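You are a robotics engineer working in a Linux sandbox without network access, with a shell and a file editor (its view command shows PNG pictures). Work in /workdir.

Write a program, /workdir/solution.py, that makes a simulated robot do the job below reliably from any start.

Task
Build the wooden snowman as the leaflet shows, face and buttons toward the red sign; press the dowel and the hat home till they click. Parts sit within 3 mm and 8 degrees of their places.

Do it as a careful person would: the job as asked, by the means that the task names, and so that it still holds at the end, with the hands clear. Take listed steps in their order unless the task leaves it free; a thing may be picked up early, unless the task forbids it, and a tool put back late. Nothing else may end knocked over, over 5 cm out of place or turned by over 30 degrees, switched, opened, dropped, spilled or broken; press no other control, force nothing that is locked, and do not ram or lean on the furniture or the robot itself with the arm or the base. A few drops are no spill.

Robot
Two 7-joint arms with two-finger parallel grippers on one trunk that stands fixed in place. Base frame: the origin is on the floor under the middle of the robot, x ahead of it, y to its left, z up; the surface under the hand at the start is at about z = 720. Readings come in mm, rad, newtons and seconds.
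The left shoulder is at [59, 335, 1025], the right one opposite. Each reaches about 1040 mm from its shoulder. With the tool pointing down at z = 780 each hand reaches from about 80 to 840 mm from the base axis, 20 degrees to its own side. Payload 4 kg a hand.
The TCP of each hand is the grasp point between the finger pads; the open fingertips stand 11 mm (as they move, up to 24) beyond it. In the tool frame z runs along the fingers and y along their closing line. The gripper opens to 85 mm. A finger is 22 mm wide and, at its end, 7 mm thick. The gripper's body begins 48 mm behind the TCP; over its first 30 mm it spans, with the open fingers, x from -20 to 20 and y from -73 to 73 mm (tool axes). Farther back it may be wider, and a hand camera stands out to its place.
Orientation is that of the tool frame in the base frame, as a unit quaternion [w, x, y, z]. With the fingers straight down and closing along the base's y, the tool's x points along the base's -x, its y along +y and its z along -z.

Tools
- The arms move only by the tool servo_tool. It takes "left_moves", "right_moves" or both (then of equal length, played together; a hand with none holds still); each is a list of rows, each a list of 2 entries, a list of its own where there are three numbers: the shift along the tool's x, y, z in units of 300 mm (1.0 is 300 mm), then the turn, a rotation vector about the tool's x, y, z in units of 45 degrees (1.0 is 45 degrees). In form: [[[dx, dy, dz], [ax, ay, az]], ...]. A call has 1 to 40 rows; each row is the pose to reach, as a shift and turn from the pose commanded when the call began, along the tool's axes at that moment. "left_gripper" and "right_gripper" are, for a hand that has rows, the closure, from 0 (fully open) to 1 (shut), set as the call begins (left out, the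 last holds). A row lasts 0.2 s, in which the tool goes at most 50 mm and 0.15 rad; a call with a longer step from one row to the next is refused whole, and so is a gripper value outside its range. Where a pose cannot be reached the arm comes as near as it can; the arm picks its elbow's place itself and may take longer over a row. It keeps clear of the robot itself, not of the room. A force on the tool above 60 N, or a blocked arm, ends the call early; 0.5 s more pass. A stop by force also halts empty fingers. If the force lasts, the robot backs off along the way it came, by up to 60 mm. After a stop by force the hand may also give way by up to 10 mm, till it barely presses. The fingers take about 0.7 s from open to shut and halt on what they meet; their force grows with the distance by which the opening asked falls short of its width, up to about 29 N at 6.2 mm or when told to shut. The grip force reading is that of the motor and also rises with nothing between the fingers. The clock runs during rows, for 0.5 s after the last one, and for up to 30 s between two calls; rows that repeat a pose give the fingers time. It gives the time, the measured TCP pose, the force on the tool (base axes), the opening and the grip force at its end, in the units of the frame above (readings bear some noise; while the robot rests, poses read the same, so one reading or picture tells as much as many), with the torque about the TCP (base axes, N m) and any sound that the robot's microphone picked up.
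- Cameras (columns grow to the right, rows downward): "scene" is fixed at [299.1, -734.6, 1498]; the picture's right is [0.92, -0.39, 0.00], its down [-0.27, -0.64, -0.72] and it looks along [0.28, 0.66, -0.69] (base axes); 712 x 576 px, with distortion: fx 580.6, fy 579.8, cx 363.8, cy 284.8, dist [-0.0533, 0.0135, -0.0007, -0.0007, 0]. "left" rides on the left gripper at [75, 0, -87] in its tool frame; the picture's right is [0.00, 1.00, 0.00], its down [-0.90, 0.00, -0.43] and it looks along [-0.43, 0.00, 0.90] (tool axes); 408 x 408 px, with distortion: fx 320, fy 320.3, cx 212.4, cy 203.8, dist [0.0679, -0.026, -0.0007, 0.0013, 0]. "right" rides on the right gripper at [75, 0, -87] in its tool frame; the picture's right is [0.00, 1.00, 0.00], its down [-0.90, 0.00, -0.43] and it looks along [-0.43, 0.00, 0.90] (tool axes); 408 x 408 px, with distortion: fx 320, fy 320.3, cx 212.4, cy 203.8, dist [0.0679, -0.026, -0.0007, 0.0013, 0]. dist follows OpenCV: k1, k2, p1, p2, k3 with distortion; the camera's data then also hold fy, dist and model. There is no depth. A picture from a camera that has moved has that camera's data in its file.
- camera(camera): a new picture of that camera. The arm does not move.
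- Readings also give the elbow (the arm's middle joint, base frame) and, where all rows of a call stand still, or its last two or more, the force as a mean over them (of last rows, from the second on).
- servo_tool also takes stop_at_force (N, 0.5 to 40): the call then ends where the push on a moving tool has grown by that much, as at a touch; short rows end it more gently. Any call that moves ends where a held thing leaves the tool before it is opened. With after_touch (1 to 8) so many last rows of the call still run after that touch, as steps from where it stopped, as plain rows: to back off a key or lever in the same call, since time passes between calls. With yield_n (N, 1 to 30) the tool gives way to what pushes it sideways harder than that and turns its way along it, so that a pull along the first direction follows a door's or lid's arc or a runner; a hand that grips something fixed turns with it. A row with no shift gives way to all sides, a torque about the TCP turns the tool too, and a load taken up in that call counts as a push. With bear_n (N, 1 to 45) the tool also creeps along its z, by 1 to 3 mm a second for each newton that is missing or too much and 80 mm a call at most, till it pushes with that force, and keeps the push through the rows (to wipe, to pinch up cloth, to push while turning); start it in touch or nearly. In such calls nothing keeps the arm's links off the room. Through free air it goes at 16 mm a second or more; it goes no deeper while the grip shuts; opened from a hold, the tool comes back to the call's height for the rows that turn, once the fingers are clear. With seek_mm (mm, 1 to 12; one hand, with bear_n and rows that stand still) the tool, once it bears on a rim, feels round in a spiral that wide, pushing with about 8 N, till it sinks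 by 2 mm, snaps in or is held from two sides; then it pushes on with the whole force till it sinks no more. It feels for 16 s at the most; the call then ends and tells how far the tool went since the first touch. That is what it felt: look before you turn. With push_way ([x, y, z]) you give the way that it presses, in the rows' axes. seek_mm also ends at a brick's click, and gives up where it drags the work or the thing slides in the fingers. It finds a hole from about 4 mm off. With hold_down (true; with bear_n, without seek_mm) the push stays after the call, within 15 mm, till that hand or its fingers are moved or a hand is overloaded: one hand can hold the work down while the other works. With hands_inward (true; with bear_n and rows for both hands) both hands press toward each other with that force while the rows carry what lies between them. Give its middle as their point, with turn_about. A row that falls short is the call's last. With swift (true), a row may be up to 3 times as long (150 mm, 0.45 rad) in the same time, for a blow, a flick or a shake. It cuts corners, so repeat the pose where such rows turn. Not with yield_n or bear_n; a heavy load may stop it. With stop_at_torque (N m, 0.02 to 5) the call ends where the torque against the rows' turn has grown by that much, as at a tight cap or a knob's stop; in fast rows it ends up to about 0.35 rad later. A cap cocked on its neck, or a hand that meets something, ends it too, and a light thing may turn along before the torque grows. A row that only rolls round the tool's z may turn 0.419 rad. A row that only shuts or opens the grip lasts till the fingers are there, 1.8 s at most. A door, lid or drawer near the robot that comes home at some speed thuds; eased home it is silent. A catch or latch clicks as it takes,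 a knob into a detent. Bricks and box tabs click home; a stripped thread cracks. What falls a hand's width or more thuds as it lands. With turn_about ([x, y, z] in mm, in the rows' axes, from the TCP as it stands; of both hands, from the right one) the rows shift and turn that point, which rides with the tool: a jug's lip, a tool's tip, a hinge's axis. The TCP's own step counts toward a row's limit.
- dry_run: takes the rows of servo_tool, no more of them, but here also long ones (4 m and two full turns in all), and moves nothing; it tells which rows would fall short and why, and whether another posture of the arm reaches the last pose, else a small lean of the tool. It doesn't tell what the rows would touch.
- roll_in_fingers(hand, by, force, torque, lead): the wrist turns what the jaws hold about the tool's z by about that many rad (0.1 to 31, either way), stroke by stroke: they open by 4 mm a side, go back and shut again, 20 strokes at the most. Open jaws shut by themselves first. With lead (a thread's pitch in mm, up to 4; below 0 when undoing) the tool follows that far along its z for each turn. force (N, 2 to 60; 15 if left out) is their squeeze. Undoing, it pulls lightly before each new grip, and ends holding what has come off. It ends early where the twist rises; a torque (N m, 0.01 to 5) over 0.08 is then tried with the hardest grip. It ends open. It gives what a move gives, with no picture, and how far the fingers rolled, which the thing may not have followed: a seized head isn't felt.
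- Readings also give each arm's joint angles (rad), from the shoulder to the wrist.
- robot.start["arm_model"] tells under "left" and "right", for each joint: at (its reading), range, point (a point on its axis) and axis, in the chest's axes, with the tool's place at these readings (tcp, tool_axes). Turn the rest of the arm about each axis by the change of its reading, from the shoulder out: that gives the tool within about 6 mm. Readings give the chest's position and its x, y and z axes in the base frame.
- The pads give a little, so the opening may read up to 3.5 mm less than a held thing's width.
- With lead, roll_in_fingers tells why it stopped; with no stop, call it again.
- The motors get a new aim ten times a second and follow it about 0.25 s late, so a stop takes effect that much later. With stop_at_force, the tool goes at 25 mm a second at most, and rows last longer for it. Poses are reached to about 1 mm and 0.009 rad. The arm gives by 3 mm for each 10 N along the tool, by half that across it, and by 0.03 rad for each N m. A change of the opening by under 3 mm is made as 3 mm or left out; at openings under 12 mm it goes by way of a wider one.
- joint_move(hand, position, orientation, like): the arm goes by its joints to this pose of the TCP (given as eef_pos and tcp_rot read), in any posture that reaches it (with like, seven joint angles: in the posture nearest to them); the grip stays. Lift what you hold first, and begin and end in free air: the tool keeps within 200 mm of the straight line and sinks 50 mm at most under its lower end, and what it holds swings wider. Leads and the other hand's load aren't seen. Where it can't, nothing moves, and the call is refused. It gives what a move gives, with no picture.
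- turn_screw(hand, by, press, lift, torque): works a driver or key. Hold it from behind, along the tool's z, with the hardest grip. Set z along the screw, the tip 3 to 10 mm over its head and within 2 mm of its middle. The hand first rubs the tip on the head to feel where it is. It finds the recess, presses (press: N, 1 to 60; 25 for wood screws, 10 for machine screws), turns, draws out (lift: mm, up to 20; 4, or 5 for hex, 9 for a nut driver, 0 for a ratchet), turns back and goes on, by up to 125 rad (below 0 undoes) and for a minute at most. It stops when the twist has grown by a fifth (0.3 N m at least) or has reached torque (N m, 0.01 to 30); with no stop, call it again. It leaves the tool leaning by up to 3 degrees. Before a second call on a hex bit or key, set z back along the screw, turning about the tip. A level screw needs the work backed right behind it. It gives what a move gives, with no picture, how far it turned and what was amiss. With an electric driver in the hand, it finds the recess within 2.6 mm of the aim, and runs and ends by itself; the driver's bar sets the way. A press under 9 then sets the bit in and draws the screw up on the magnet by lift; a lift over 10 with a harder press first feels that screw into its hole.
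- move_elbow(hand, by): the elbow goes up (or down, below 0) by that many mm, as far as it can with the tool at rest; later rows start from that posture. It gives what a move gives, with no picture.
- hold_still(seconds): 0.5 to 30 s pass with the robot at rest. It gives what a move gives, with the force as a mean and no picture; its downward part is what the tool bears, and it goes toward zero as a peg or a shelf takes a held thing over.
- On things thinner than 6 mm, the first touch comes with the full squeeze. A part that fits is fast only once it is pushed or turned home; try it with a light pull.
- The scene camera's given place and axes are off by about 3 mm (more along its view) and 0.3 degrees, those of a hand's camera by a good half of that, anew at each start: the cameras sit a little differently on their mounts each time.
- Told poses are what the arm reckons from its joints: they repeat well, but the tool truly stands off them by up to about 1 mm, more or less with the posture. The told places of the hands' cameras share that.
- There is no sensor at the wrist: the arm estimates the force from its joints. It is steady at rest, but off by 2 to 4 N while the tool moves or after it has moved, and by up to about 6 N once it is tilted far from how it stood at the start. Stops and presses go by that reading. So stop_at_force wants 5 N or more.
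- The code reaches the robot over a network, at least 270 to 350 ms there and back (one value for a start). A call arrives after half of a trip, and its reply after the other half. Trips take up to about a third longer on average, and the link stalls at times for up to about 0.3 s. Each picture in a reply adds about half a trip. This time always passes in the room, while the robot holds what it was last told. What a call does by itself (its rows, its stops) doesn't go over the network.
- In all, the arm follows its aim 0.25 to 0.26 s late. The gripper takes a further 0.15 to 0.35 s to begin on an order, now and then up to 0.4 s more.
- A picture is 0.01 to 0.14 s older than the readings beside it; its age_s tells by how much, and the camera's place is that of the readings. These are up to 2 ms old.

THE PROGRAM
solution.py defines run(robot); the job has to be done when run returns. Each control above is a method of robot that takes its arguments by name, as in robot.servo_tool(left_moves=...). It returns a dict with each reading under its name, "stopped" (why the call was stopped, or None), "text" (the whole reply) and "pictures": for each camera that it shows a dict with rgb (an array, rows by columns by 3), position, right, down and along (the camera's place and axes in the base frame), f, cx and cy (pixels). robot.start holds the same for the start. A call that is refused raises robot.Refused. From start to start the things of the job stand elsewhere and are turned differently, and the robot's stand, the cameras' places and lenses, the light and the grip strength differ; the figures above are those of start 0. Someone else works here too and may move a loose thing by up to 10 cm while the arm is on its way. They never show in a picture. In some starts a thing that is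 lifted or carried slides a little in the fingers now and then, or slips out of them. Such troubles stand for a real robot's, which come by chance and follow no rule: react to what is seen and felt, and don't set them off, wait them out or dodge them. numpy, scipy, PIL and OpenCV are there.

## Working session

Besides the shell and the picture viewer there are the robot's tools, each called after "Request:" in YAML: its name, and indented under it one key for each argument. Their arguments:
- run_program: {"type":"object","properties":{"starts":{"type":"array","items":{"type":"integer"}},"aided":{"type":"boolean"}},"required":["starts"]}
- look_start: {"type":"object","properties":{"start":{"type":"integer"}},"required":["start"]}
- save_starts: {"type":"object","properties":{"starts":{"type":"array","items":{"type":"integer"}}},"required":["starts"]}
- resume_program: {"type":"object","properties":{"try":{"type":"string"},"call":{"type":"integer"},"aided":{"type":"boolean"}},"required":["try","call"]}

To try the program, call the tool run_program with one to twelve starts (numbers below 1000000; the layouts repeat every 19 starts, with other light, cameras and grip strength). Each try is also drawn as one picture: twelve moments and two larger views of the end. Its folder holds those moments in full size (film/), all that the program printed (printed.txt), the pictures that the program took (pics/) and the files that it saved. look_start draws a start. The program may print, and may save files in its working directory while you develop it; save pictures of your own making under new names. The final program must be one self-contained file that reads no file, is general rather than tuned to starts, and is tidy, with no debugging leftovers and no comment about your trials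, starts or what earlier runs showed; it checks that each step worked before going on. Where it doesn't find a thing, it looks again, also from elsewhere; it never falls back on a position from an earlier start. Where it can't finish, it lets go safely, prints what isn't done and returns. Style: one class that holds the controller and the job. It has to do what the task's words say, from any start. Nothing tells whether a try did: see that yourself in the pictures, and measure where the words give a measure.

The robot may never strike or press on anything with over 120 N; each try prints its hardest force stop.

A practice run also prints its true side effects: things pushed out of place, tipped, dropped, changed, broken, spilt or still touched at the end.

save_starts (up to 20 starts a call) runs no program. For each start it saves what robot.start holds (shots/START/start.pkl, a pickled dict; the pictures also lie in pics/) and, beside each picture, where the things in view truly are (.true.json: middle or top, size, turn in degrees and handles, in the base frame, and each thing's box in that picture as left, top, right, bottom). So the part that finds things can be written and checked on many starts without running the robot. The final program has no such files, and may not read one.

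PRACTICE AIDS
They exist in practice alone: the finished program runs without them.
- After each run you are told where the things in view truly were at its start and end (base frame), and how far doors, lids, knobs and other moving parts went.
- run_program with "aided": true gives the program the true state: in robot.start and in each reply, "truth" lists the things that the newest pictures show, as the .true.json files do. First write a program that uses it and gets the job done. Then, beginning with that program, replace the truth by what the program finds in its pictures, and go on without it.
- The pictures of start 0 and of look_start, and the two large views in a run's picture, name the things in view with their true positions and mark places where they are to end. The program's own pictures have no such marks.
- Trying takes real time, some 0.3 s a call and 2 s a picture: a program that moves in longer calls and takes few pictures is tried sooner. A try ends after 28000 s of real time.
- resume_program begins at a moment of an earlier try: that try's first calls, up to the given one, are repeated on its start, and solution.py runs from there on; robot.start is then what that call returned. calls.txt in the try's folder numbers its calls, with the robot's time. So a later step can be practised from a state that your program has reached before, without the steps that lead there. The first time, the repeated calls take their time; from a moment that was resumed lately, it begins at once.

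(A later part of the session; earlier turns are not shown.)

```bash
cd /workdir && cat src/c_vision.py
```

```text
# ---------------------------------------------------------------- seeing

MOUNT = pose(CAMERA_AT, np.column_stack([Y, np.cross(CAMERA_WAY, Y), CAMERA_WAY]))
BOARD_BLUE = np.array([71.0, 102.0, 141.5])
FLOOR_PLAN = np.stack(np.broadcast_arrays(np.arange(300, 1000, 3.0), np.arange(-700, 700, 3.0)[:, None], 0), -1)


def project(view, points):
    local = (points - place(view.camera)) @ view.camera[:3, :3]
    x, y = np.moveaxis(local[..., :2] / np.maximum(local[..., 2:], 1), -1, 0)
    k1, k2, p1, p2, k3 = view.dist
    r = np.minimum(x * x + y * y, 2)
    radial = 1 + r * (k1 + r * (k2 + r * k3))
    bent = np.stack([x * radial + 2 * p1 * x * y + p2 * (r + 2 * x * x),
                     y * radial + p1 * (r + 2 * y * y) + 2 * p2 * x * y], -1)
    return bent * view.focal + view.centre


def rays(view, pixels):
    ideal = (np.asarray(pixels, float).reshape(-1, 1, 2) - view.centre) / view.focal
    flat = cv2.undistortPoints(ideal, np.eye(3), view.dist).reshape(-1, 2)
    return unit(np.column_stack([flat, np.ones(len(flat))]) @ view.camera[:3, :3].T)


def on_level(view, pixels, height):
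    """Where the rays through some pixels meet a level plane."""
    ways, eye = rays(view, pixels), place(view.camera)
    return eye + ways * ((height - eye[2]) / np.minimum(ways[:, 2:], -1e-3))


def sample(image, pixels):
    grid = pixels.astype(np.float32).reshape(len(pixels), -1, 2)
    return cv2.remap(image, grid, None, cv2.INTER_LINEAR).reshape(pixels.shape[:-1] + image.shape[2:])


def covered(view, solids, grow):
    """A view in which what these solids hide is marked as unseen."""
    free = view.free.copy()
    for solid in solids:
        if ((solid - place(view.camera)) @ view.camera[:3, 2]).min() > 5:
            hull = cv2.convexHull(project(view, solid).round().astype(np.int32))
            cv2.fillConvexPoly(free, hull, 0)
            cv2.polylines(free, [hull], True, 0, 2 * grow)
    return Record(**{**vars(view), 'free': free})


def finger_solids(opening):
    tip, half = fingertip(opening), opening / 2
    return [solid for side in (1, -1) for solid in (
        box(pose((0, side * (half + 3.7), tip - 19)), 11.2, 3.9, 19.2),
        box(pose((0, side * (half + 14), tip - 48)), 14, 14, 16))]


def balance(rgb, gains):
    """Gains that give the project board its own blue; the ones so far where too little of it shows.

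    Without any so far, the board is taken to be what is bluest."""
    colours = cv2.resize(rgb, (102, 102), interpolation=cv2.INTER_AREA).reshape(-1, 3).astype(float)
    so_far = colours * (1 if gains is None else gains)
    blueness = so_far[:, 2] / (so_far[:, 0] + 8)
    blue = colours[blueness > (0.85 * np.percentile(blueness, 92) if gains is None else 1.45)]
    if len(blue) < 0.08 * len(colours):
        return gains
    return BOARD_BLUE / np.median(blue[blue.sum(1) >= np.median(blue.sum(1))], axis=0)


def make_view(picture, hand, at_tool, mount, opening, gains):
    view = Record(hand=hand, tool=at_tool, camera=at_tool @ mount, dist=np.array(picture['dist'], float),
                  focal=np.array([picture['f'], picture['fy']]), centre=np.array([picture['cx'], picture['cy']]),
                  image=(picture['rgb'] * gains).astype(np.float32), maps={})
    view.free = np.pad(np.ones(np.array(view.image.shape[:2]) - 6, np.float32), 3)
    return covered(view, [carried(at_tool, solid) for solid in finger_solids(opening)], 4)


def ramp(values, none, full):
    return np.clip((values - none) / (full - none), 0, 1)


def likeness(view, colour):
    """How much each pixel has a colour, from 0 to 1."""
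    if not view.maps:
        r, g, b = np.moveaxis(cv2.GaussianBlur(view.image, (0, 0), 0.7), -1, 0)
        light = (r + g + b) / 3
        warm, rosy, sallow = np.array([r - b, r - g, g - b]) / (3 * light + 30)
        plain = ramp(abs(warm + 0.015), 0.09, 0.06)
        view.maps.update({
            'light': light,
            'white': plain * ramp(light, 85, 125),
            'paper': plain * ramp(light, 60, 80),
            'dark': ramp(light, 90, 72) * ramp(abs(warm + 0.02), 0.13, 0.09),
            'red': ramp(rosy, 0.08, 0.16) * ramp(sallow, 0.085, 0.055),
            'orange': ramp(warm, 0.1, 0.2) * ramp(rosy, 0.08, 0.13) * ramp(sallow, 0.03, 0.07),
            'brown': ramp(rosy, -0.01, 0.04) * ramp(rosy, 0.22, 0.17) * ramp(light, 130, 105),
            'wood': ramp(warm, -0.02, 0.07) * ramp(light, 60, 90) * ramp(rosy, 0.14, 0.1),
            'green': ramp(-rosy, 0.04, 0.1) * ramp(sallow, 0.0, 0.05),
            'blue': ramp(-warm, 0.1, 0.16)})
    return view.maps[colour]


def outline(part, frame, view):
    """Points of a part that lie on its outline or on a mark's rim in a view, with their normals there."""
    points, normals, kinds = [], [], []
    hulls = []
    for solid in part.solids:
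        pixels = project(view, carried(frame, solid)).astype(np.float32)
        order = cv2.convexHull(pixels, returnPoints=False)[:, 0]
        hulls.append((solid[np.r_[order, order[0]]], pixels[np.r_[order, order[0]]]))
    for corners, pixels in hulls:
        run = np.r_[0, np.cumsum(norm(np.diff(pixels, axis=0)) + 1e-6)]
        stops = np.arange(0, run[-1], max(2.0, run[-1] / 240))
        edge = np.searchsorted(run, stops, 'right') - 1
        share = ((stops - run[edge]) / np.diff(run)[edge])[:, None]
        way = pixels[edge + 1] - pixels[edge]
        there = pixels[edge] + way * share
        on_part = corners[edge] * (1 - share) + corners[edge + 1] * share
        keep = (on_part[:, 2] > part.shown[0]) & (on_part[:, 2] < part.shown[1])
        for _, other in hulls:
            if other is not pixels:
                keep &= [cv2.pointPolygonTest(other, (float(u), float(v)), True) < -1.5 for u, v in there]
        points.append(on_part[keep])
        normals.append(unit(way[:, ::-1] * [1, -1])[keep])
        kinds.append(np.zeros(keep.sum()))
    for spot in part.marks:
        where = frame @ spot.frame
        if where[:3, 2] @ unit(place(view.camera) - place(where)) > 0.3:
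            rim = carried(spot.frame, RING[::max(1, round(5 / spot.radius))] * spot.radius)
            pixels = project(view, carried(frame, rim))
            way = np.roll(pixels, 1, 0) - np.roll(pixels, -1, 0)
            points.append(rim)
            normals.append(unit(way[:, ::-1] * [1, -1]))
            kinds.append(np.ones(len(rim)))
    return np.concatenate(points), np.concatenate(normals), np.concatenate(kinds) > 0


def edges(part, frame, view, reach):
    """The picture's edges within some pixels of the part's outline."""
    points, normals, is_mark = outline(part, frame, view)
    pixels = project(view, carried(frame, points))
    seen = sample(view.free, pixels) > 0.99
    points, normals, is_mark, pixels = points[seen], normals[seen], is_mark[seen], pixels[seen]
    if not len(points):
        return Record(view=view, points=points, normals=normals, is_mark=is_mark, pixels=pixels, tried=0)
    steps = np.arange(-reach - 1.5, reach + 1.6, 0.5)
    lines = pixels[:, None] + normals[:, None] * steps[:, None]
    sideways = normals[:, None, ::-1] * [0.8, -0.8]
    colours = sum(sample(view.image, lines + sideways * k) for k in (-1, 0, 1)) / 3
    change = colours[:, 4:] - colours[:, :-4]
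    strength = np.where(is_mark[:, None], np.maximum(change.sum(-1), 0) / math.sqrt(3), norm(change))
    offsets = steps[2:-2]
    peaks = (strength[:, 1:-1] >= strength[:, :-2]) & (strength[:, 1:-1] > strength[:, 2:])
    merit = peaks * np.sqrt(strength[:, 1:-1]) * np.exp(-0.5 * (offsets[1:-1] / reach) ** 2)
    own = sample(likeness(view, part.colour), lines)
    merit *= 0.25 + np.where(is_mark[:, None], 0, np.maximum(own[:, :-6] - own[:, 6:], 0))
    best, rows = merit.argmax(1) + 1, np.arange(len(points))
    before, top, after = (strength[rows, best + k] for k in (-1, 0, 1))
    offset = offsets[best] + 0.25 * (after - before) / np.maximum(2 * top - before - after, 1e-3)
    good = (merit.max(1) > 0) & (top > 9)
    return Record(view=view, points=points[good], normals=normals[good], is_mark=is_mark[good],
                  pixels=(pixels + normals * offset[:, None])[good], tried=len(points))


def misses(found, frame):
    """By how many pixels the edges lie outside the outline of a part at this pose."""
    return ((found.pixels - project(found.view, carried(frame, found.points))) * found.normals).sum(-1)


def nudged(frame, change, axes):
    return moved(turned(frame, axes @ change[3:6]), axes @ change[:3])


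def solve(residuals, spread, start, scale):
    """Robust least squares; each unknown is expected at zero within its spread."""
    values = np.array(start, float)
    free = np.flatnonzero(spread)
    for _ in range(3):
        now = residuals(values)
        slopes = np.column_stack([(residuals(values + 0.01 * np.eye(len(values))[i]) - now) / 0.01 for i in free])
        weighted = slopes.T / (1 + (now / scale) ** 2) ** 2
        prior = 1 / spread[free] ** 2
        values[free] -= np.linalg.solve(weighted @ slopes + np.diag(prior), weighted @ now + prior * values[free])
    return values


def fit(part, frame, views, spread, axes=np.eye(3), reaches=(9, 6, 4, 2.5, 1.5)):
    """The pose near a guess at which a part's outline meets the edges, and the share of the outline that does.

    spread tells how far the guess may be off: three shifts and three turns, along the given axes."""
    spread, change = np.r_[spread, 0.5, 0.6], np.zeros(8)
    for reach in reaches:
        found = [edges(part, nudged(frame, change, axes), view, reach) for view in views]
        if sum(len(f.points) for f in found) < 12:
            return frame, 0.0

        def residuals(values):
            trial = nudged(frame, values, axes)
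            return np.concatenate([misses(f, trial) - np.where(f.is_mark, values[7], values[6]) for f in found])
        weight = min(1, 40 * len(views) / sum(len(f.points) for f in found))
        change = solve(residuals, spread * math.sqrt(weight), change, reach * 0.7)
    return nudged(frame, change, axes), (abs(residuals(change)) < 1).sum() / sum(f.tried for f in found)


def window(image, corner, size):
    """A cut of an image that is zero beyond its border."""
    return cv2.warpAffine(image, np.float32([[1, 0, -corner[0]], [0, 1, -corner[1]]]), tuple(int(n) for n in size))


def match(part, frame, view, reach, level=True):
    """Slides a part's silhouette by up to so many pixels to where its colour lies inside and not around it.

    Gives how well it fits there (None where too little of it shows) and the pose, shifted on its level or
    else across the line of sight."""
    eye = place(view.camera)
    solids = solids_of(part, frame)[:1 if part.colour == 'orange' else None]
    if min(((solid - eye) @ view.camera[:3, 2]).min() for solid in solids) < 30:
        return None, frame
    pixels = [project(view, solid) for solid in solids]
    band = max(3, round(4 * view.focal[0] / norm(place(frame) - eye)))
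    corner = np.floor(np.concatenate(pixels).min(0)) - band - 2
    size = (np.concatenate(pixels).max(0) - corner + band + 3).astype(int)
    inside = np.zeros(size[::-1], np.float32)
    for hull in pixels:
        cv2.fillConvexPoly(inside, cv2.convexHull(((hull - corner) * 16).astype(np.int32)), 1, shift=4)
    around = cv2.dilate(inside, cv2.getStructuringElement(cv2.MORPH_ELLIPSE, (2 * band + 1,) * 2)) - inside
    free = window(view.free, corner - reach, size + 2 * reach)
    colour = window(likeness(view, part.colour), corner - reach, size + 2 * reach) * free
    seen = [cv2.matchTemplate(free, kernel, cv2.TM_CCORR) for kernel in (inside, around)]
    within, without = (cv2.matchTemplate(colour, kernel, cv2.TM_CCORR) / (area + 1)
                       for kernel, area in zip((inside, around), seen))
    shown = np.minimum(seen[0] / inside.sum(), seen[1] / around.sum() * 1.3)
    scores = (within - without) * ramp(shown, 0.1, 0.5)
    row, column = np.unravel_index(scores.argmax(), scores.shape)
    if shown[row, column] < 0.3:
        return None, frame
    pixel = project(view, place(frame)) + [column - reach, row - reach]
    at = on_level(view, pixel, place(frame)[2]) if level else eye + rays(view, pixel) * norm(place(frame) - eye)
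    return float(scores[row, column]), pose(at[0], frame[:3, :3])


def patches(part, view, height, count=6):
    """The places on a level where a view shows a patch of a part's colour and breadth."""
    depth = (place(view.camera)[2] - height) / max(0.5, -view.camera[2, 2])
    breadth = max(3.0, 2 * part.radius * view.focal[0] / depth)
    colour = likeness(view, part.colour) * view.free
    stands_out = cv2.GaussianBlur(colour, (0, 0), breadth / 4) - 1.3 * cv2.GaussianBlur(colour, (0, 0), breadth * 0.8)
    spacing = int(min(max(breadth, part.half * view.focal[0] / depth), 40)) | 1
    rows, columns = np.nonzero((stands_out >= cv2.dilate(stands_out, np.ones((spacing, spacing)))) & (stands_out > 0.04))
    order = np.argsort(-stands_out[rows, columns])[:count]
    return on_level(view, np.column_stack([columns, rows])[order], height) if len(order) else []


def agreement(part, frame, views):
    """How well some views agree that a part lies at this pose."""
    scores = [score for score, _ in (match(part, frame, view, 2) for view in views) if score is not None]
    return (sum(scores) + max(scores)) / (len(scores) + 1) if scores else 0.0


def sightings(part, attitudes, views):
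    """Where a part may lie in one of its attitudes: (score, pose), the likeliest first."""
    found = []
    for view in views:
        for at in patches(part, view, np.mean([place(frame)[2] for frame in attitudes])):
            reach = int(0.7 * max(part.half, part.radius) * view.focal[0] / norm(at - place(view.camera)))
            pixel = project(view, at)
            tries = [match(part, pose(on_level(view, pixel, place(frame)[2])[0], frame[:3, :3]), view, reach)
                     for frame in attitudes]
            score, frame = max(tries, key=lambda entry: entry[0] or 0)
            if (score or 0) > 0.3:
                frame = match(part, frame, view, 6)[1]
                found.append((agreement(part, frame, views), frame))
    kept = []
    for score, frame in sorted(found, key=lambda entry: -entry[0]):
        if all(norm((place(frame) - place(other))[:2]) > 20 for _, other in kept):
            kept.append((score, frame))
    return kept


def mark_scores(part, frames, views):
    """For each pose of a ball, how much of its holes and dots falls on dark places of the pictures."""
    scores = np.zeros(len(frames))
    for view in views:
        eye, light = place(view.camera), likeness(view, 'light')
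        scale = view.focal[0] / norm(place(frames[0]) - eye)
        kernel = cv2.getStructuringElement(cv2.MORPH_ELLIPSE, (int(14 * scale) | 1,) * 2)
        dark = cv2.GaussianBlur(1 - light / (cv2.morphologyEx(light, cv2.MORPH_CLOSE, kernel) + 1), (0, 0), 0.4 * scale)
        evidence = (np.minimum(dark, 0.6) - 0.15) * view.free
        for spot in part.marks:
            points = carried(frames @ spot.frame, np.vstack([np.zeros(3), RING[::12] * 0.55 * spot.radius]))
            facing = ((frames[:, :3, :3] @ spot.frame[:3, 2]) * unit(eye - points[:, 0])).sum(-1)
            scores += sample(evidence, project(view, points)).mean(-1) * ramp(facing, 0.12, 0.45) * min(spot.radius, 3.5)
    return scores


def likeliest_turn(part, frame, views, upright):
    """The pose of a ball that its holes and dots tell, and by how much it beats all that differ from it."""
    steps = np.arange(0 if upright else 900) + 0.5
    ways = [heading(a, e) for a, e in zip(steps * 137.508, np.degrees(np.arcsin(steps / 450 - 1)))]
    axes = np.array([along(place(frame), way) for way in [Z, -Z] + ways])
    bored = Record(marks=part.marks[:2])
    axes = axes[np.union1d([0, 1], np.argsort(-mark_scores(bored, axes, views))[:24])]
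    frames = (axes[:, None] @ np.array([turn(Z * yaw) for yaw in range(0, 360, 360 if part.round else 4)])).reshape(-1, 4, 4)
    scores = mark_scores(part, frames, views) + 0.4 * (abs(frames[:, 2, 2]) > 0.999)
    best = frames[scores.argmax()]
    alike = abs(frames[:, :3, 2] @ best[:3, 2]) > 0.9 if part.round else norm(turn_of(inverse(best) @ frames)) < 25
    return best, scores.max() - scores[~alike].max(initial=-9 if upright else 0)


def banded(frame, views):
    """The crown's pose with the green band at its lower end."""
    def green(end):
        band = carried(frame, RING * PARTS['crown'].radius + Z * end * 10)
        outward = RING @ frame[:3, :3].T
        return sum((sample(likeness(view, 'green') * view.free, project(view, band))
                    * ((outward * unit(place(view.camera) - band)).sum(-1) > 0.2)).sum() for view in views)
    return frame if green(-1) >= green(1) else frame @ turn(X * 180)


def crossing(points, views):
    """The point nearest to the lines of sight through one point for each view."""
    across = [np.eye(3) - np.outer(way, way) for way in (unit(p - place(view.camera)) for p, view in zip(points, views))]
    weights = np.array(across) + 1e-3 * np.eye(3)
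    return np.linalg.solve(weights.sum(0), sum(weight @ point for weight, point in zip(weights, points)))


def recognised(part, guesses, views, spread, reach=30):
    """The best fit of a part that sets out from some guesses at its pose: (pose, share of its outline seen)."""
    tries = []
    for guess in guesses:
        found = [(view, *match(part, guess, view, reach)) for view in views]
        found = [(view, score, place(frame)) for view, score, frame in found if score is not None]
        if found:
            seen, scores, points = zip(*found)
            tries.append((np.mean(scores), pose(crossing(points, seen), guess[:3, :3])))
    starts = [frame for score, frame in sorted(tries, key=lambda entry: -entry[0])[:3] if score > 0.3]
    if len(guesses) == 1:
        starts += guesses
    return max([fit(part, frame, views, spread) for frame in starts], key=lambda entry: entry[1], default=(guesses[0], 0))


def fitted_mount(views, stands):
    """The camera's mount, and the stand's place, at which the stand lies alike in all views."""
    found = [edges(PARTS['stand'], stand, view, 1.5) for view, stand in zip(views, stands)]
    middle = pose((*place(np.mean(stands, 0))[:2], BOARD + PARTS['stand'].half))

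    def residuals(values):
        result = []
        for f, stand in zip(found, stands):
            f.view.camera = f.view.tool @ MOUNT @ nudged(pose(), values, np.eye(3))
            gaps = misses(f, pose(place(middle) + values[6:9], stand[:3, :3])) - np.where(f.is_mark, values[10], values[9])
            result.append(gaps * np.where(f.is_mark, 0.25, 0.15))
        return np.concatenate(result)
    values = solve(residuals, np.array([1.6, 1.6, 2.5, 0.17, 0.17, 0.17, 9, 9, 0.2, 0.3, 0.6]), np.zeros(11), 10)
    return MOUNT @ nudged(pose(), values, np.eye(3)), place(middle) + values[6:9]


def from_above(views, colour, height):
    """Where on the floor plan the views show a colour at this height."""
    pixels = [project(view, FLOOR_PLAN + Z * height) for view in views]
    shown = sum(sample(likeness(view, colour) * view.free, at) for view, at in zip(views, pixels))
    return (shown > 0.5 * sum(sample(view.free, at) for view, at in zip(views, pixels)) + 0.1).astype(np.uint8)


def board_in(views):
    """The corners of the project board, or None if it is unseen."""
    blue = cv2.morphologyEx(from_above(views, 'blue', BOARD), cv2.MORPH_OPEN, np.ones((9, 9)))
    points = FLOOR_PLAN[blue > 0][:, :2].astype(np.float32)
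    return cv2.boxPoints(cv2.minAreaRect(points)) if len(points) > 1000 else None


def leaflet_in(views):
    """The pose of the leaflet's sheet: at the middle of its foot, x into it, z up along it. None if unseen."""
    xs, ys = FLOOR_PLAN[0, :, 0], FLOOR_PLAN[:, 0, 1]
    paper = cv2.morphologyEx(from_above(views, 'paper', TABLE) * (xs > 500), cv2.MORPH_OPEN, np.ones((4, 4)))
    count, labels, stats, _ = cv2.connectedComponentsWithStats(cv2.dilate(paper, np.ones((21, 1))))
    if count < 2 or stats[1:, cv2.CC_STAT_HEIGHT].max() < 80:
        return None
    sheet = (labels == 1 + stats[1:, cv2.CC_STAT_HEIGHT].argmax()) & (paper > 0)
    y, x = ys[sheet.any(1)], xs[sheet.argmax(1)][sheet.any(1)]
    slants = np.radians(np.arange(-20, 20.1, 0.5))
    depths = x - np.tan(slants)[:, None] * y
    votes = (abs(depths[:, :, None] - depths[:, None]) < 4).sum(-1)
    best, anchor = np.unravel_index(votes.argmax(), votes.shape)
    middle = np.mean(np.percentile(y[abs(depths[best] - depths[best, anchor]) < 6], [1, 99]))
    foot = (depths[best, anchor] + math.tan(slants[best]) * middle - 4, middle, TABLE)
    return pose(foot) @ turn(Z * -math.degrees(slants[best])) @ turn(Y * LEAFLET_SLANT)
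```

```bash
cd /workdir && cat src/e_motion.py
```

```text
# ---------------------------------------------------------------- the robot and its job

HIGH = 970.0
TRIES = 12
JOINT_STIFFNESS = 1.0e6


class SnowmanBuilder:
    """Controls both arms and builds the snowman step by step, checking each step by eye or by feel."""

    def __init__(self, robot):
        self.robot = robot
        self.readings = dict(robot.start)
        chest = pose(robot.start['chest position'], np.array(robot.start['chest axes']).T)
        self.arms = {hand: arm_of(robot.start['arm_model'][hand], chest) for hand in HANDS}
        self.aim = {hand: self.tool(hand) for hand in HANDS}
        self.mount = {hand: MOUNT for hand in HANDS}
        self.gains = {hand: balance(robot.start['pictures'][hand]['rgb'], None) for hand in HANDS}
        self.held = {hand: None for hand in HANDS}
        self.where = {}
        self.rests = {}
        self.board = None
        self.leaflet = None
        self.calibrated = set()
        self.built = []
        self.clicks = 0
        self.snapped = set()

    # ------------------------------------------------------------ readings

    def tool(self, hand):
        rotation = Rotation.from_quat(np.roll(self.readings[hand + '_tcp_rot'], -1))
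        return pose(self.readings[hand + '_eef_pos'], rotation.as_matrix())

    def joints(self, hand):
        return np.array(self.readings[hand + '_joint angles'])

    def opening(self, hand):
        return min(self.readings[hand + '_gripper_width'], FULL_OPENING)

    def force(self, hand):
        return np.array(self.readings[hand + '_ft_force'])

    def note(self, reply):
        """Takes in a reply, and raises if a hand has lost what it held."""
        self.readings.update(reply)
        self.clicks += any(text.startswith('heard') and ('snap' in text or 'click' in text)
                           for text in reply['text'].splitlines())
        for hand, load in self.held.items():
            if load and self.opening(hand) < 0.5 * load.width:
                self.held[hand], self.aim[hand] = None, self.tool(hand)
                raise RuntimeError(f'the {load.name} slipped out of the fingers')

    def picture(self, hand):
        picture = self.robot.camera(camera=hand)['pictures'][hand]
        self.gains[hand] = balance(picture['rgb'], self.gains[hand])
        return make_view(picture, hand, self.tool(hand), self.mount[hand], self.opening(hand), self.gains[hand])

    # ------------------------------------------------------------ room to move

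    def gaps(self, points, ignore=()):
        """How far each point is from the nearest known thing on the table."""
        gap = np.full(points.shape[:-1], 1e3)
        things = {**{name: (PARTS[name], frame) for name, frame in self.where.items()}, **self.rests}
        for name, (part, frame) in things.items():
            if name not in ignore:
                gap = np.minimum(gap, distance_from(part, frame, points) + 2 * part.soft)
        if self.leaflet is not None:
            ahead, aside, up = np.moveaxis((points - place(self.leaflet)) @ self.leaflet[:3, :3], -1, 0)
            gap = np.minimum(gap, np.hypot(np.maximum(-ahead, 0), np.maximum(np.maximum(abs(aside) - 230, up - 330), 0)))
        return gap

    def hand_balls(self, hand, opening=None):
        balls = gripper_balls(self.opening(hand) if opening is None else opening)
        if self.held[hand] is None:
            return balls
        return np.vstack([balls, balls_of(PARTS[self.held[hand].name], self.held[hand].grip)])

    def clearance(self, hand, joints, opening=None, ignore=()):
        """The least gap in each posture between an arm and the things, the table or the other arm."""
        points, radii = arm_balls(self.arms[hand], joints, self.hand_balls(hand, opening))
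        gap = self.gaps(points, ignore) - radii
        gap = np.minimum(gap, points[..., 2] - radii - np.where(radii < 4, TABLE - 3, BOARD))
        if 'other arm' not in ignore:
            other = OTHER[hand]
            others, sizes = arm_balls(self.arms[other], self.joints(other), self.hand_balls(other))
            gap = np.minimum(gap, (norm(points[..., None, :] - others) - sizes).min(-1) - radii - 15)
        return gap.min(-1)

    # ------------------------------------------------------------ moving

    def servo(self, hand, path, opening=None, **options):
        """Sends the tool through these poses; tells whether it was let go all the way."""
        while path:
            base = inverse(self.aim[hand])
            steps = list(itertools.takewhile(lambda step: norm(turn_of(step)) < 165, (base @ p for p in path[:40])))
            options[hand + '_moves'] = [[(place(s) / 300).tolist(), (turn_of(s) / 45).tolist()] for s in steps]
            if opening is not None:
                options[hand + '_gripper'] = float(np.clip(1 - opening / FULL_OPENING, 0, 1))
            reply = self.robot.servo_tool(**options)
            self.note(reply)
            if reply['stopped'] or 'short' in reply['text']:
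                self.aim[hand] = self.tool(hand)
                if not (self.held[hand] and 'left the tool' in str(reply['stopped'])):
                    return False
                offsets = inverse(self.aim[hand]) @ np.array(path[:len(steps)])
                path = path[(norm(place(offsets)) + 5 * norm(turn_of(offsets))).argmin():]
            else:
                self.aim[hand], path = path[len(steps) - 1], path[len(steps):]
        return True

    def move(self, hand, goal, step=20, opening=None, rest=1, **options):
        return self.servo(hand, line(self.aim[hand], goal, step) + [goal] * rest, opening, **options)

    def set_opening(self, hand, opening):
        self.servo(hand, [self.aim[hand]] * 2, opening)

    def give(self, hand, way):
        """How the tool shifts and turns for each newton that pushes it along a direction."""
        jac = jacobian(*forward(self.arms[hand], self.joints(hand)), 1)
        change, fingers = jac @ jac[:3].T @ way / JOINT_STIFFNESS, self.tool(hand)[:3, 2]
        return np.r_[change[:3] + 0.15 * (way + fingers * (fingers @ way)), np.degrees(change[3:])]

    def push(self, hand, goal, way, limit, point=np.zeros(3), step=2.5):
        """Moves along a direction to a pose in short steps, till a click or a force limit in N; then eases off.

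        A point of the tool is steered along its line against the arm's give. Tells how far short it ends."""
        def miss():
            return place(goal @ pose(point)) - place(self.tool(hand) @ pose(point))
        clicks, give, left = self.clicks, self.give(hand, way), miss() @ way
        soft = give[:3] @ way
        free_trim = place(self.aim[hand] @ pose(point)) - place(self.tool(hand) @ pose(point))
        load_trim, lag, blocked, going = np.zeros(3), 0.0, 0.0, True

        def aim(short, lag):
            at = moved(goal, free_trim + load_trim * lag - way * short)
            return nudged(at, give * lag / soft, np.eye(3))
        for _ in range(60):
            if left < 0.4 or lag > limit * soft or self.clicks > clicks or not going:
                break
            stride = min(step, left + 0.3)
            depth, short = left - stride - lag, left - stride * (1 - blocked)
            going = self.move(hand, aim(short, short - depth), step=step + 2)
            before, left = left, miss() @ way
            lag, blocked = left - depth, np.clip(1.3 - 1.6 * (before - left) / stride, 0, 1)
            if lag < 3:
                free_trim = free_trim + 0.4 * (miss() - way * left)
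            else:
                load_trim = load_trim + 0.4 * (miss() - way * left) / lag
        if lag > 1.5 and going:
            self.move(hand, aim(left, 0), step=8)
        return left

    def routes(self, hand, goal):
        """Ways to a pose, the lowest first; each is a list of legs (by joints or not, poses, postures)."""
        arm, start = self.arms[hand], self.aim[hand]
        step = 30 if self.held[hand] else 45
        top = max(place(start)[2], place(goal)[2])
        for height, back in ((0, 0), (top + 40, 0), (HIGH, 0), (HIGH, 120), (HIGH + 90, 120)):
            first, last = (moved(p, Z * max(0, height - place(p)[2]) + unit(arm.points[1] - place(p)) * [back, back, 0])
                           for p in (start, goal))
            rise, sink = line(start, first, step), line(last, goal, step)
            risen = followed(arm, self.joints(hand), rise)
            if risen is None:
                continue
            for laps in (0, 1, -1):
                path = line(first, last, step, laps) + sink
                crossed = followed(arm, risen[-1], path) if len(path) < 70 else None
                if crossed is not None:
                    yield height, [(False, rise + path, np.vstack([risen, crossed]))]
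            (posture,), (room,) = postures(arm, [last])
            sunk = followed(arm, posture, sink) if room > 0.03 and height >= HIGH else None
            if sunk is not None:
                yield height, [(False, rise, risen), (True, [last], np.linspace(risen[-1], posture, 30)),
                               (False, sink, sunk)]

    def go(self, hand, goal, opening=None, ignore=(), may_park=True):
        """Brings the tool to a pose by a way that touches nothing; tells whether it got there."""
        arm = self.arms[hand]
        (easy,), (room,) = postures(arm, [goal])
        widest = max(self.opening(hand), opening or 0)
        ends = self.clearance(hand, np.array([self.joints(hand), easy]), widest, (*ignore, 'other arm'))
        needed = min(12, ends.min() - 1.5, self.clearance(hand, self.joints(hand), widest, ignore) - 1.5)
        best = None
        for height, legs in self.routes(hand, goal):
            joints = np.vstack([leg[2] for leg in legs])
            if self.clearance(hand, np.vstack([joints, (joints[1:] + joints[:-1]) / 2]), widest, ignore).min() < needed:
                continue
            strain = max(0, abs(joints[-1] - easy)[:4].max() - 0.3) + 3 * max(0, min(room, 0.3) - joint_room(arm, joints[-1]))
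            cost = len(joints) + 100 * strain + 15 * len(legs)
            if best is None or cost < best[0]:
                best = cost, legs
            if strain == 0 and len(joints) < 45:
                break
        if best is None:
            return may_park and self.park(OTHER[hand]) and self.go(hand, goal, opening, ignore, False)
        for by_joints, path, joints in best[1]:
            if by_joints:
                if not self.swing_over(hand, path[0], joints[-1]):
                    return False
            elif not self.servo(hand, path + [path[-1]], opening):
                return False
        return True

    def swing_over(self, hand, goal, posture):
        orientation = np.roll(Rotation.from_matrix(goal[:3, :3]).as_quat(), 1)
        try:
            reply = self.robot.joint_move(hand=hand, position=place(goal).tolist(), orientation=orientation.tolist(),
                                          like=posture.tolist())
        except self.robot.Refused:
            return False
        self.note(reply)
        self.aim[hand] = self.tool(hand) if reply['stopped'] else goal
        return not reply['stopped']

    def park(self, hand):
        """Takes an empty hand out of the other one's way; tells whether it moved."""
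        spot = np.array([430, SIDE[hand] * 430, HIGH + 30])
        if self.held[hand] or norm(place(self.aim[hand]) - spot) < 60:
            return False
        return self.go_to_best(hand, [(tool(spot, azimuth), 0) for azimuth in range(0, 360, 30)], may_park=False)

    def go_to_best(self, hand, choices, opening=None, margin=12, ignore=(), may_park=True):
        """Goes to the best of several (pose, cost) that is in reach and clear; tells whether there was one."""
        if not choices:
            return False
        joints, room = postures(self.arms[hand], [goal for goal, _ in choices])
        costs = [cost for _, cost in choices] + 8 * abs(joints - self.joints(hand)).sum(-1) + cramp(room)
        idle = ('other arm',) if may_park and not self.held[OTHER[hand]] else ()
        usable = (room > 0.12) & (self.clearance(hand, joints, opening, (*ignore, *idle)) > margin)
        order = [i for i in np.argsort(costs) if usable[i]]
        return any(self.go(hand, choices[i][0], opening, ignore, may_park) for i in order[:8])
```

```bash
cd /workdir && cat src/f_look.py
```

```text
    # ------------------------------------------------------------ finding the things

    def look(self, target, eyes, distance=160, hands=HANDS, ignore=()):
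        """A picture of a point from the best of some (direction, cost) that has a free line of sight."""
        steps = np.linspace(30, distance, 14)
        choices = [(along(target + way * distance, -way) @ turn(Z * roll) @ turn(X * -8) @ inverse(MOUNT), cost)
                   for way, cost in eyes if self.gaps(target + np.outer(steps, way), ignore).min() > 10
                   for roll in range(0, 360, 30)]
        for hand in sorted(hands, key=lambda side: norm(self.arms[side].points[1] - target)):
            if self.go_to_best(hand, choices, FULL_OPENING):
                return self.picture(hand)
        raise RuntimeError('there is no free place to look from')

    def unhidden(self, view, frame, ignore):
        """A view without the things that stand between its camera and a pose."""
        eye = place(view.camera)
        solids = [solid for name, other in self.where.items() if name not in (*ignore, 'stand', 'dowel')
                  and norm(place(other) - eye) < norm(place(frame) - eye) for solid in solids_of(PARTS[name], other)]
        if 'dowel' in self.built and 'dowel' not in ignore:
            above = (inverse(self.where['dowel']) @ frame)[2, 3] + 10
            solids += solids_of(cut(PARTS['dowel'], min(above, 70), 80), self.where['dowel'])
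        return covered(view, solids, 3)

    def overview(self, round_number):
        """Pictures of the whole table from above, from other places in each round."""
        x, tilt = ((590, 25.5), (500, 25.5), (640, 45))[round_number % 3]
        views = []
        for hand, y in (('left', 330), ('right', -110), ('right', -370), ('left', 90)):
            if self.go(hand, viewpoint(np.array([x, y, BOARD]), 450, tool((0, 0, 0), 0, tilt, 180)[:3, :3], 0)):
                views.append(self.picture(hand))
        return views

    def survey(self, wanted):
        """Finds the loose things anew, and looks from elsewhere as long as one of the wanted ones is missing."""
        for round_number in range(3):
            views = self.overview(round_number)
            if self.leaflet is None:
                self.leaflet, self.board = leaflet_in(views), board_in(views)
            solids = [solid for name in self.built for solid in solids_of(PARTS[name], self.where[name])]
            if self.leaflet is not None:
                solids.append(box(self.leaflet @ pose(Z * 100), 1, 215, 100))
            self.identify([covered(view, solids, 2) for view in views])
            if all(name in self.where for name in wanted):
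                return
        raise RuntimeError('cannot see the ' + ' or the '.join(name for name in wanted if name not in self.where))

    def identify(self, views):
        """Gives each loose part the likeliest place that the views show and that no likelier part takes."""
        loose = [name for name in STEPS if name not in self.built]
        if 'stand' not in self.where:
            loose.append('stand')
        for name in loose:
            self.where.pop(name, None)
        for rank, least in ((0, 0.55), (1, 0.5), (0, 0.35), (1, 0.35)):
            found = [(score, name, frame) for name in loose if name not in self.where
                     for model, frames in restings(name)[rank:rank + 1] for score, frame in sightings(model, frames, views)]
            for score, name, frame in sorted(found, key=lambda entry: -entry[0]):
                taken = any(norm((place(frame) - place(self.where[other]))[:2]) < 18 for other in loose if other in self.where)
                if score > least and name not in self.where and not taken:
                    self.where[name] = frame
        for name in loose:
            if name in STACKED and name in self.where and 'stand' in self.where \
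                    and norm((place(self.where[name]) - place(self.where['stand']))[:2]) < 35:
                self.where[name] = self.seat(name)
        if all(name in loose and name in self.where for name in TWIGS):
            self.where.update(zip(TWIGS, sorted((self.where[name] for name in TWIGS), key=lambda frame: -frame[1, 3])))
        for name in RESTS:
            if name in self.where and name + ' rest' not in self.rests:
                self.note_rest(name)

    def note_rest(self, name):
        radius, height = RESTS[name]
        at = pose((*place(self.where[name])[:2], BOARD + height / 2))
        self.rests[name + ' rest'] = shape('blue', radius, height / 2, []), at

    def stand_in(self, view):
        """The stand's pose in a view, turned as its sign tells; None if it isn't about where it was."""
        stand = self.where['stand']
        view = self.unhidden(view, stand, ('sign',))
        yaws = range(-20, 21, 10) if 'sign' in self.where else range(0, 360, 10)
        sign, share = recognised(PARTS['sign'], [stand @ turn(Z * yaw) @ SIGN_AT for yaw in yaws], [view],
                                 [2, 2, 0.5, 0, 0, 5], 12)
        stand = along(place(stand), Z, (place(sign) - place(stand)) @ sign[:3, 0] * sign[:3, 0])
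        stand, rim_share = recognised(PARTS['stand'], [stand], [covered(view, solids_of(PARTS['sign'], sign), 6)],
                                      [3, 3, 4, 0, 0, 0])
        return stand if share > 0.5 and rim_share > 0.7 else None

    def set_stand(self, stand):
        """Notes the stand's pose, and with it that of everything on it."""
        stand = pose((*place(stand)[:2], BOARD + PARTS['stand'].half), stand[:3, :3])
        change = stand @ inverse(self.where['stand'])
        for name, frame in self.where.items():
            if name in self.built or name in STEPS and self.is_mounted(name, frame):
                self.where[name] = change @ frame
        self.where['stand'], self.where['sign'] = stand, stand @ SIGN_AT

    def find_stand(self):
        """Measures where the stand is now and where its sign faces."""
        for attempt in range(3):
            eyes = [(heading(180 + aside + 100 * attempt, rise), abs(aside) / 3 + abs(rise - 55))
                    for aside in range(-60, 61, 30) for rise in (40, 55, 70)]
            stand = self.stand_in(self.look(place(self.where['stand']), eyes, 230, ignore=('stand', 'sign', *STEPS)))
            if stand is not None:
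                return self.set_stand(stand)
            found = sightings(PARTS['stand'], restings('stand')[0][1], self.overview(attempt))
            if found:
                self.set_stand(pose(place(found[0][1]), self.where['stand'][:3, :3]))
                del self.where['sign']
        raise RuntimeError('cannot see the stand with its sign')

    def calibrate(self, hand):
        """Measures how a camera sits on its hand, from pictures of the stand with the hand rolled four ways."""
        top = place(self.where['stand']) + Z * PARTS['stand'].half
        azimuth = bearing(top - self.arms[hand].points[1])
        views, stands = [], []
        for roll, distance in ((180, 240), (180, 150), (-70 * SIDE[hand], 150), (0, 150)):
            choices = [(viewpoint(top, distance + more, tool(top, azimuth, 25, roll + aside)[:3, :3], 0), more + abs(aside))
                       for more in (0, 40) for aside in (0, -30, 30)]
            if self.go_to_best(hand, choices):
                view = self.picture(hand)
                stand = self.stand_in(view)
                if stand is not None:
                    views.append(covered(view, solids_of(PARTS['sign'], stand @ SIGN_AT), 6))
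                    stands.append(stand)
                    self.set_stand(stand)
        if len(views) < 3 or np.ptp(place(np.array(stands)), axis=0)[:2].max() > 12:
            raise RuntimeError(f'the {hand} camera did not get a steady sight of the stand')
        self.mount[hand], middle = fitted_mount(views, stands)
        self.set_stand(pose(middle, self.where['stand'][:3, :3]))
        self.calibrated.add(hand)

    def model(self, name, frame):
        """The model of as much of a part as shows at this pose."""
        if name == 'dowel' and frame[2, 2] > 0.9:
            return STANDING_DOWEL
        return cut(PARTS[name], SOCKET_DEPTH - PARTS[name].half, 99) if name in PLUGGED and self.is_mounted(name, frame) \
            else PARTS[name]

    def inspect(self, name):
        """Measures a part's pose from two or more sides; tells whether it was there."""
        part, frame = PARTS[name], self.where[name]
        mounted = self.is_mounted(name, frame)
        guesses = [frame] if mounted else [pose(place(frame), way[:3, :3]) for _, ways in restings(name) for way in ways]
        if name == 'dowel' and not mounted:
            guesses = [guess for guess in guesses if abs(guess[2, 2] - frame[2, 2]) < 0.5]
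        rise = 25 if mounted and name != 'scarf' else 45 if part.colour == 'white' or name in ('dowel', 'crown') else 60
        front = bearing(frame[:3, 0]) if mounted and name in ('head', 'buttoned ball') else None
        views, sides = [], []
        for _ in range(5):
            eyes = [(heading(azimuth, up), abs(up - rise) + (0 if front is None else abs(wrapped(azimuth - front)) / 2))
                    for azimuth in range(0, 360, 30) for up in (rise - 15, rise, rise + 15)
                    if all(45 < abs(wrapped(azimuth - side)) < (135 if len(sides) == 1 else 181) for side in sides)]
            view = self.look(place(frame), eyes, 140 + part.half, ignore=(name, name + ' rest'))
            views.append(self.unhidden(view, frame, (name,)))
            sides.append(bearing(place(view.camera) - place(frame)))
            tilt = 0 if part.colour == 'white' else 6
            frame, share = recognised(self.model(name, frame), guesses, views, [3, 3, 4, tilt, tilt, 8])
            lead = math.inf
            if part.colour == 'white' and share > 0.3:
                frame, lead = likeliest_turn(part, frame, views, mounted)
                frame, share = fit(part, frame, views, [1, 1, 1, 2, 2, 4], reaches=(4, 2.5, 1.5))
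                front = None if part.round else bearing(frame[:3, 0])
            self.trace(name, frame, share, lead, views)
            if share < (0.3 if len(views) == 1 else 0.5):
                return False
            if len(views) > 1 and lead > 1.0:
                self.where[name] = self.settled(name, banded(frame, views) if name == 'crown' else frame)
                return True
        return False

    def settled(self, name, frame):
        """A measured pose, made level and set on its support where it nearly is."""
        part, frame = PARTS[name], righted(name, frame)
        if self.is_mounted(name, frame) and name not in ('large ball', 'buttoned ball', 'scarf', 'head', 'brim'):
            return frame
        way = frame[:3, 2]
        if name == 'dowel' and way[2] > 0.9:
            return moved(frame, way * (BOARD - underside(part, frame)))
        level = Z * np.sign(way[2]) if abs(way[2]) > 0.7 else unit(way * [1, 1, 0])
        if norm(swing(way, level)) < 5:
            frame = turned(frame, swing(way, level))
        if name in PLUGGED and frame[2, 0] > 0.97:
            frame = along(place(frame), frame[:3, 2], Z)
        gaps = [height - underside(part, frame) for height in (TABLE, BOARD)]
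        gaps += [BOARD + part.raised - frame[2, 3]] if part.raised else []
        gaps += [self.seat(name)[2, 3] - frame[2, 3]] if name in STACKED else []
        gap = min(gaps, key=abs)
        return moved(frame, Z * gap) if abs(gap) < 2.5 else frame

    def locate(self, name):
        """Measures where a part is, and searches the table for it if it isn't where it was."""
        if name in self.where and self.inspect(name):
            return
        self.where.pop(name, None)
        self.find_stand()
        self.survey([name])
        if not self.inspect(name):
            raise RuntimeError(f'cannot make out how the {name} lies')
```

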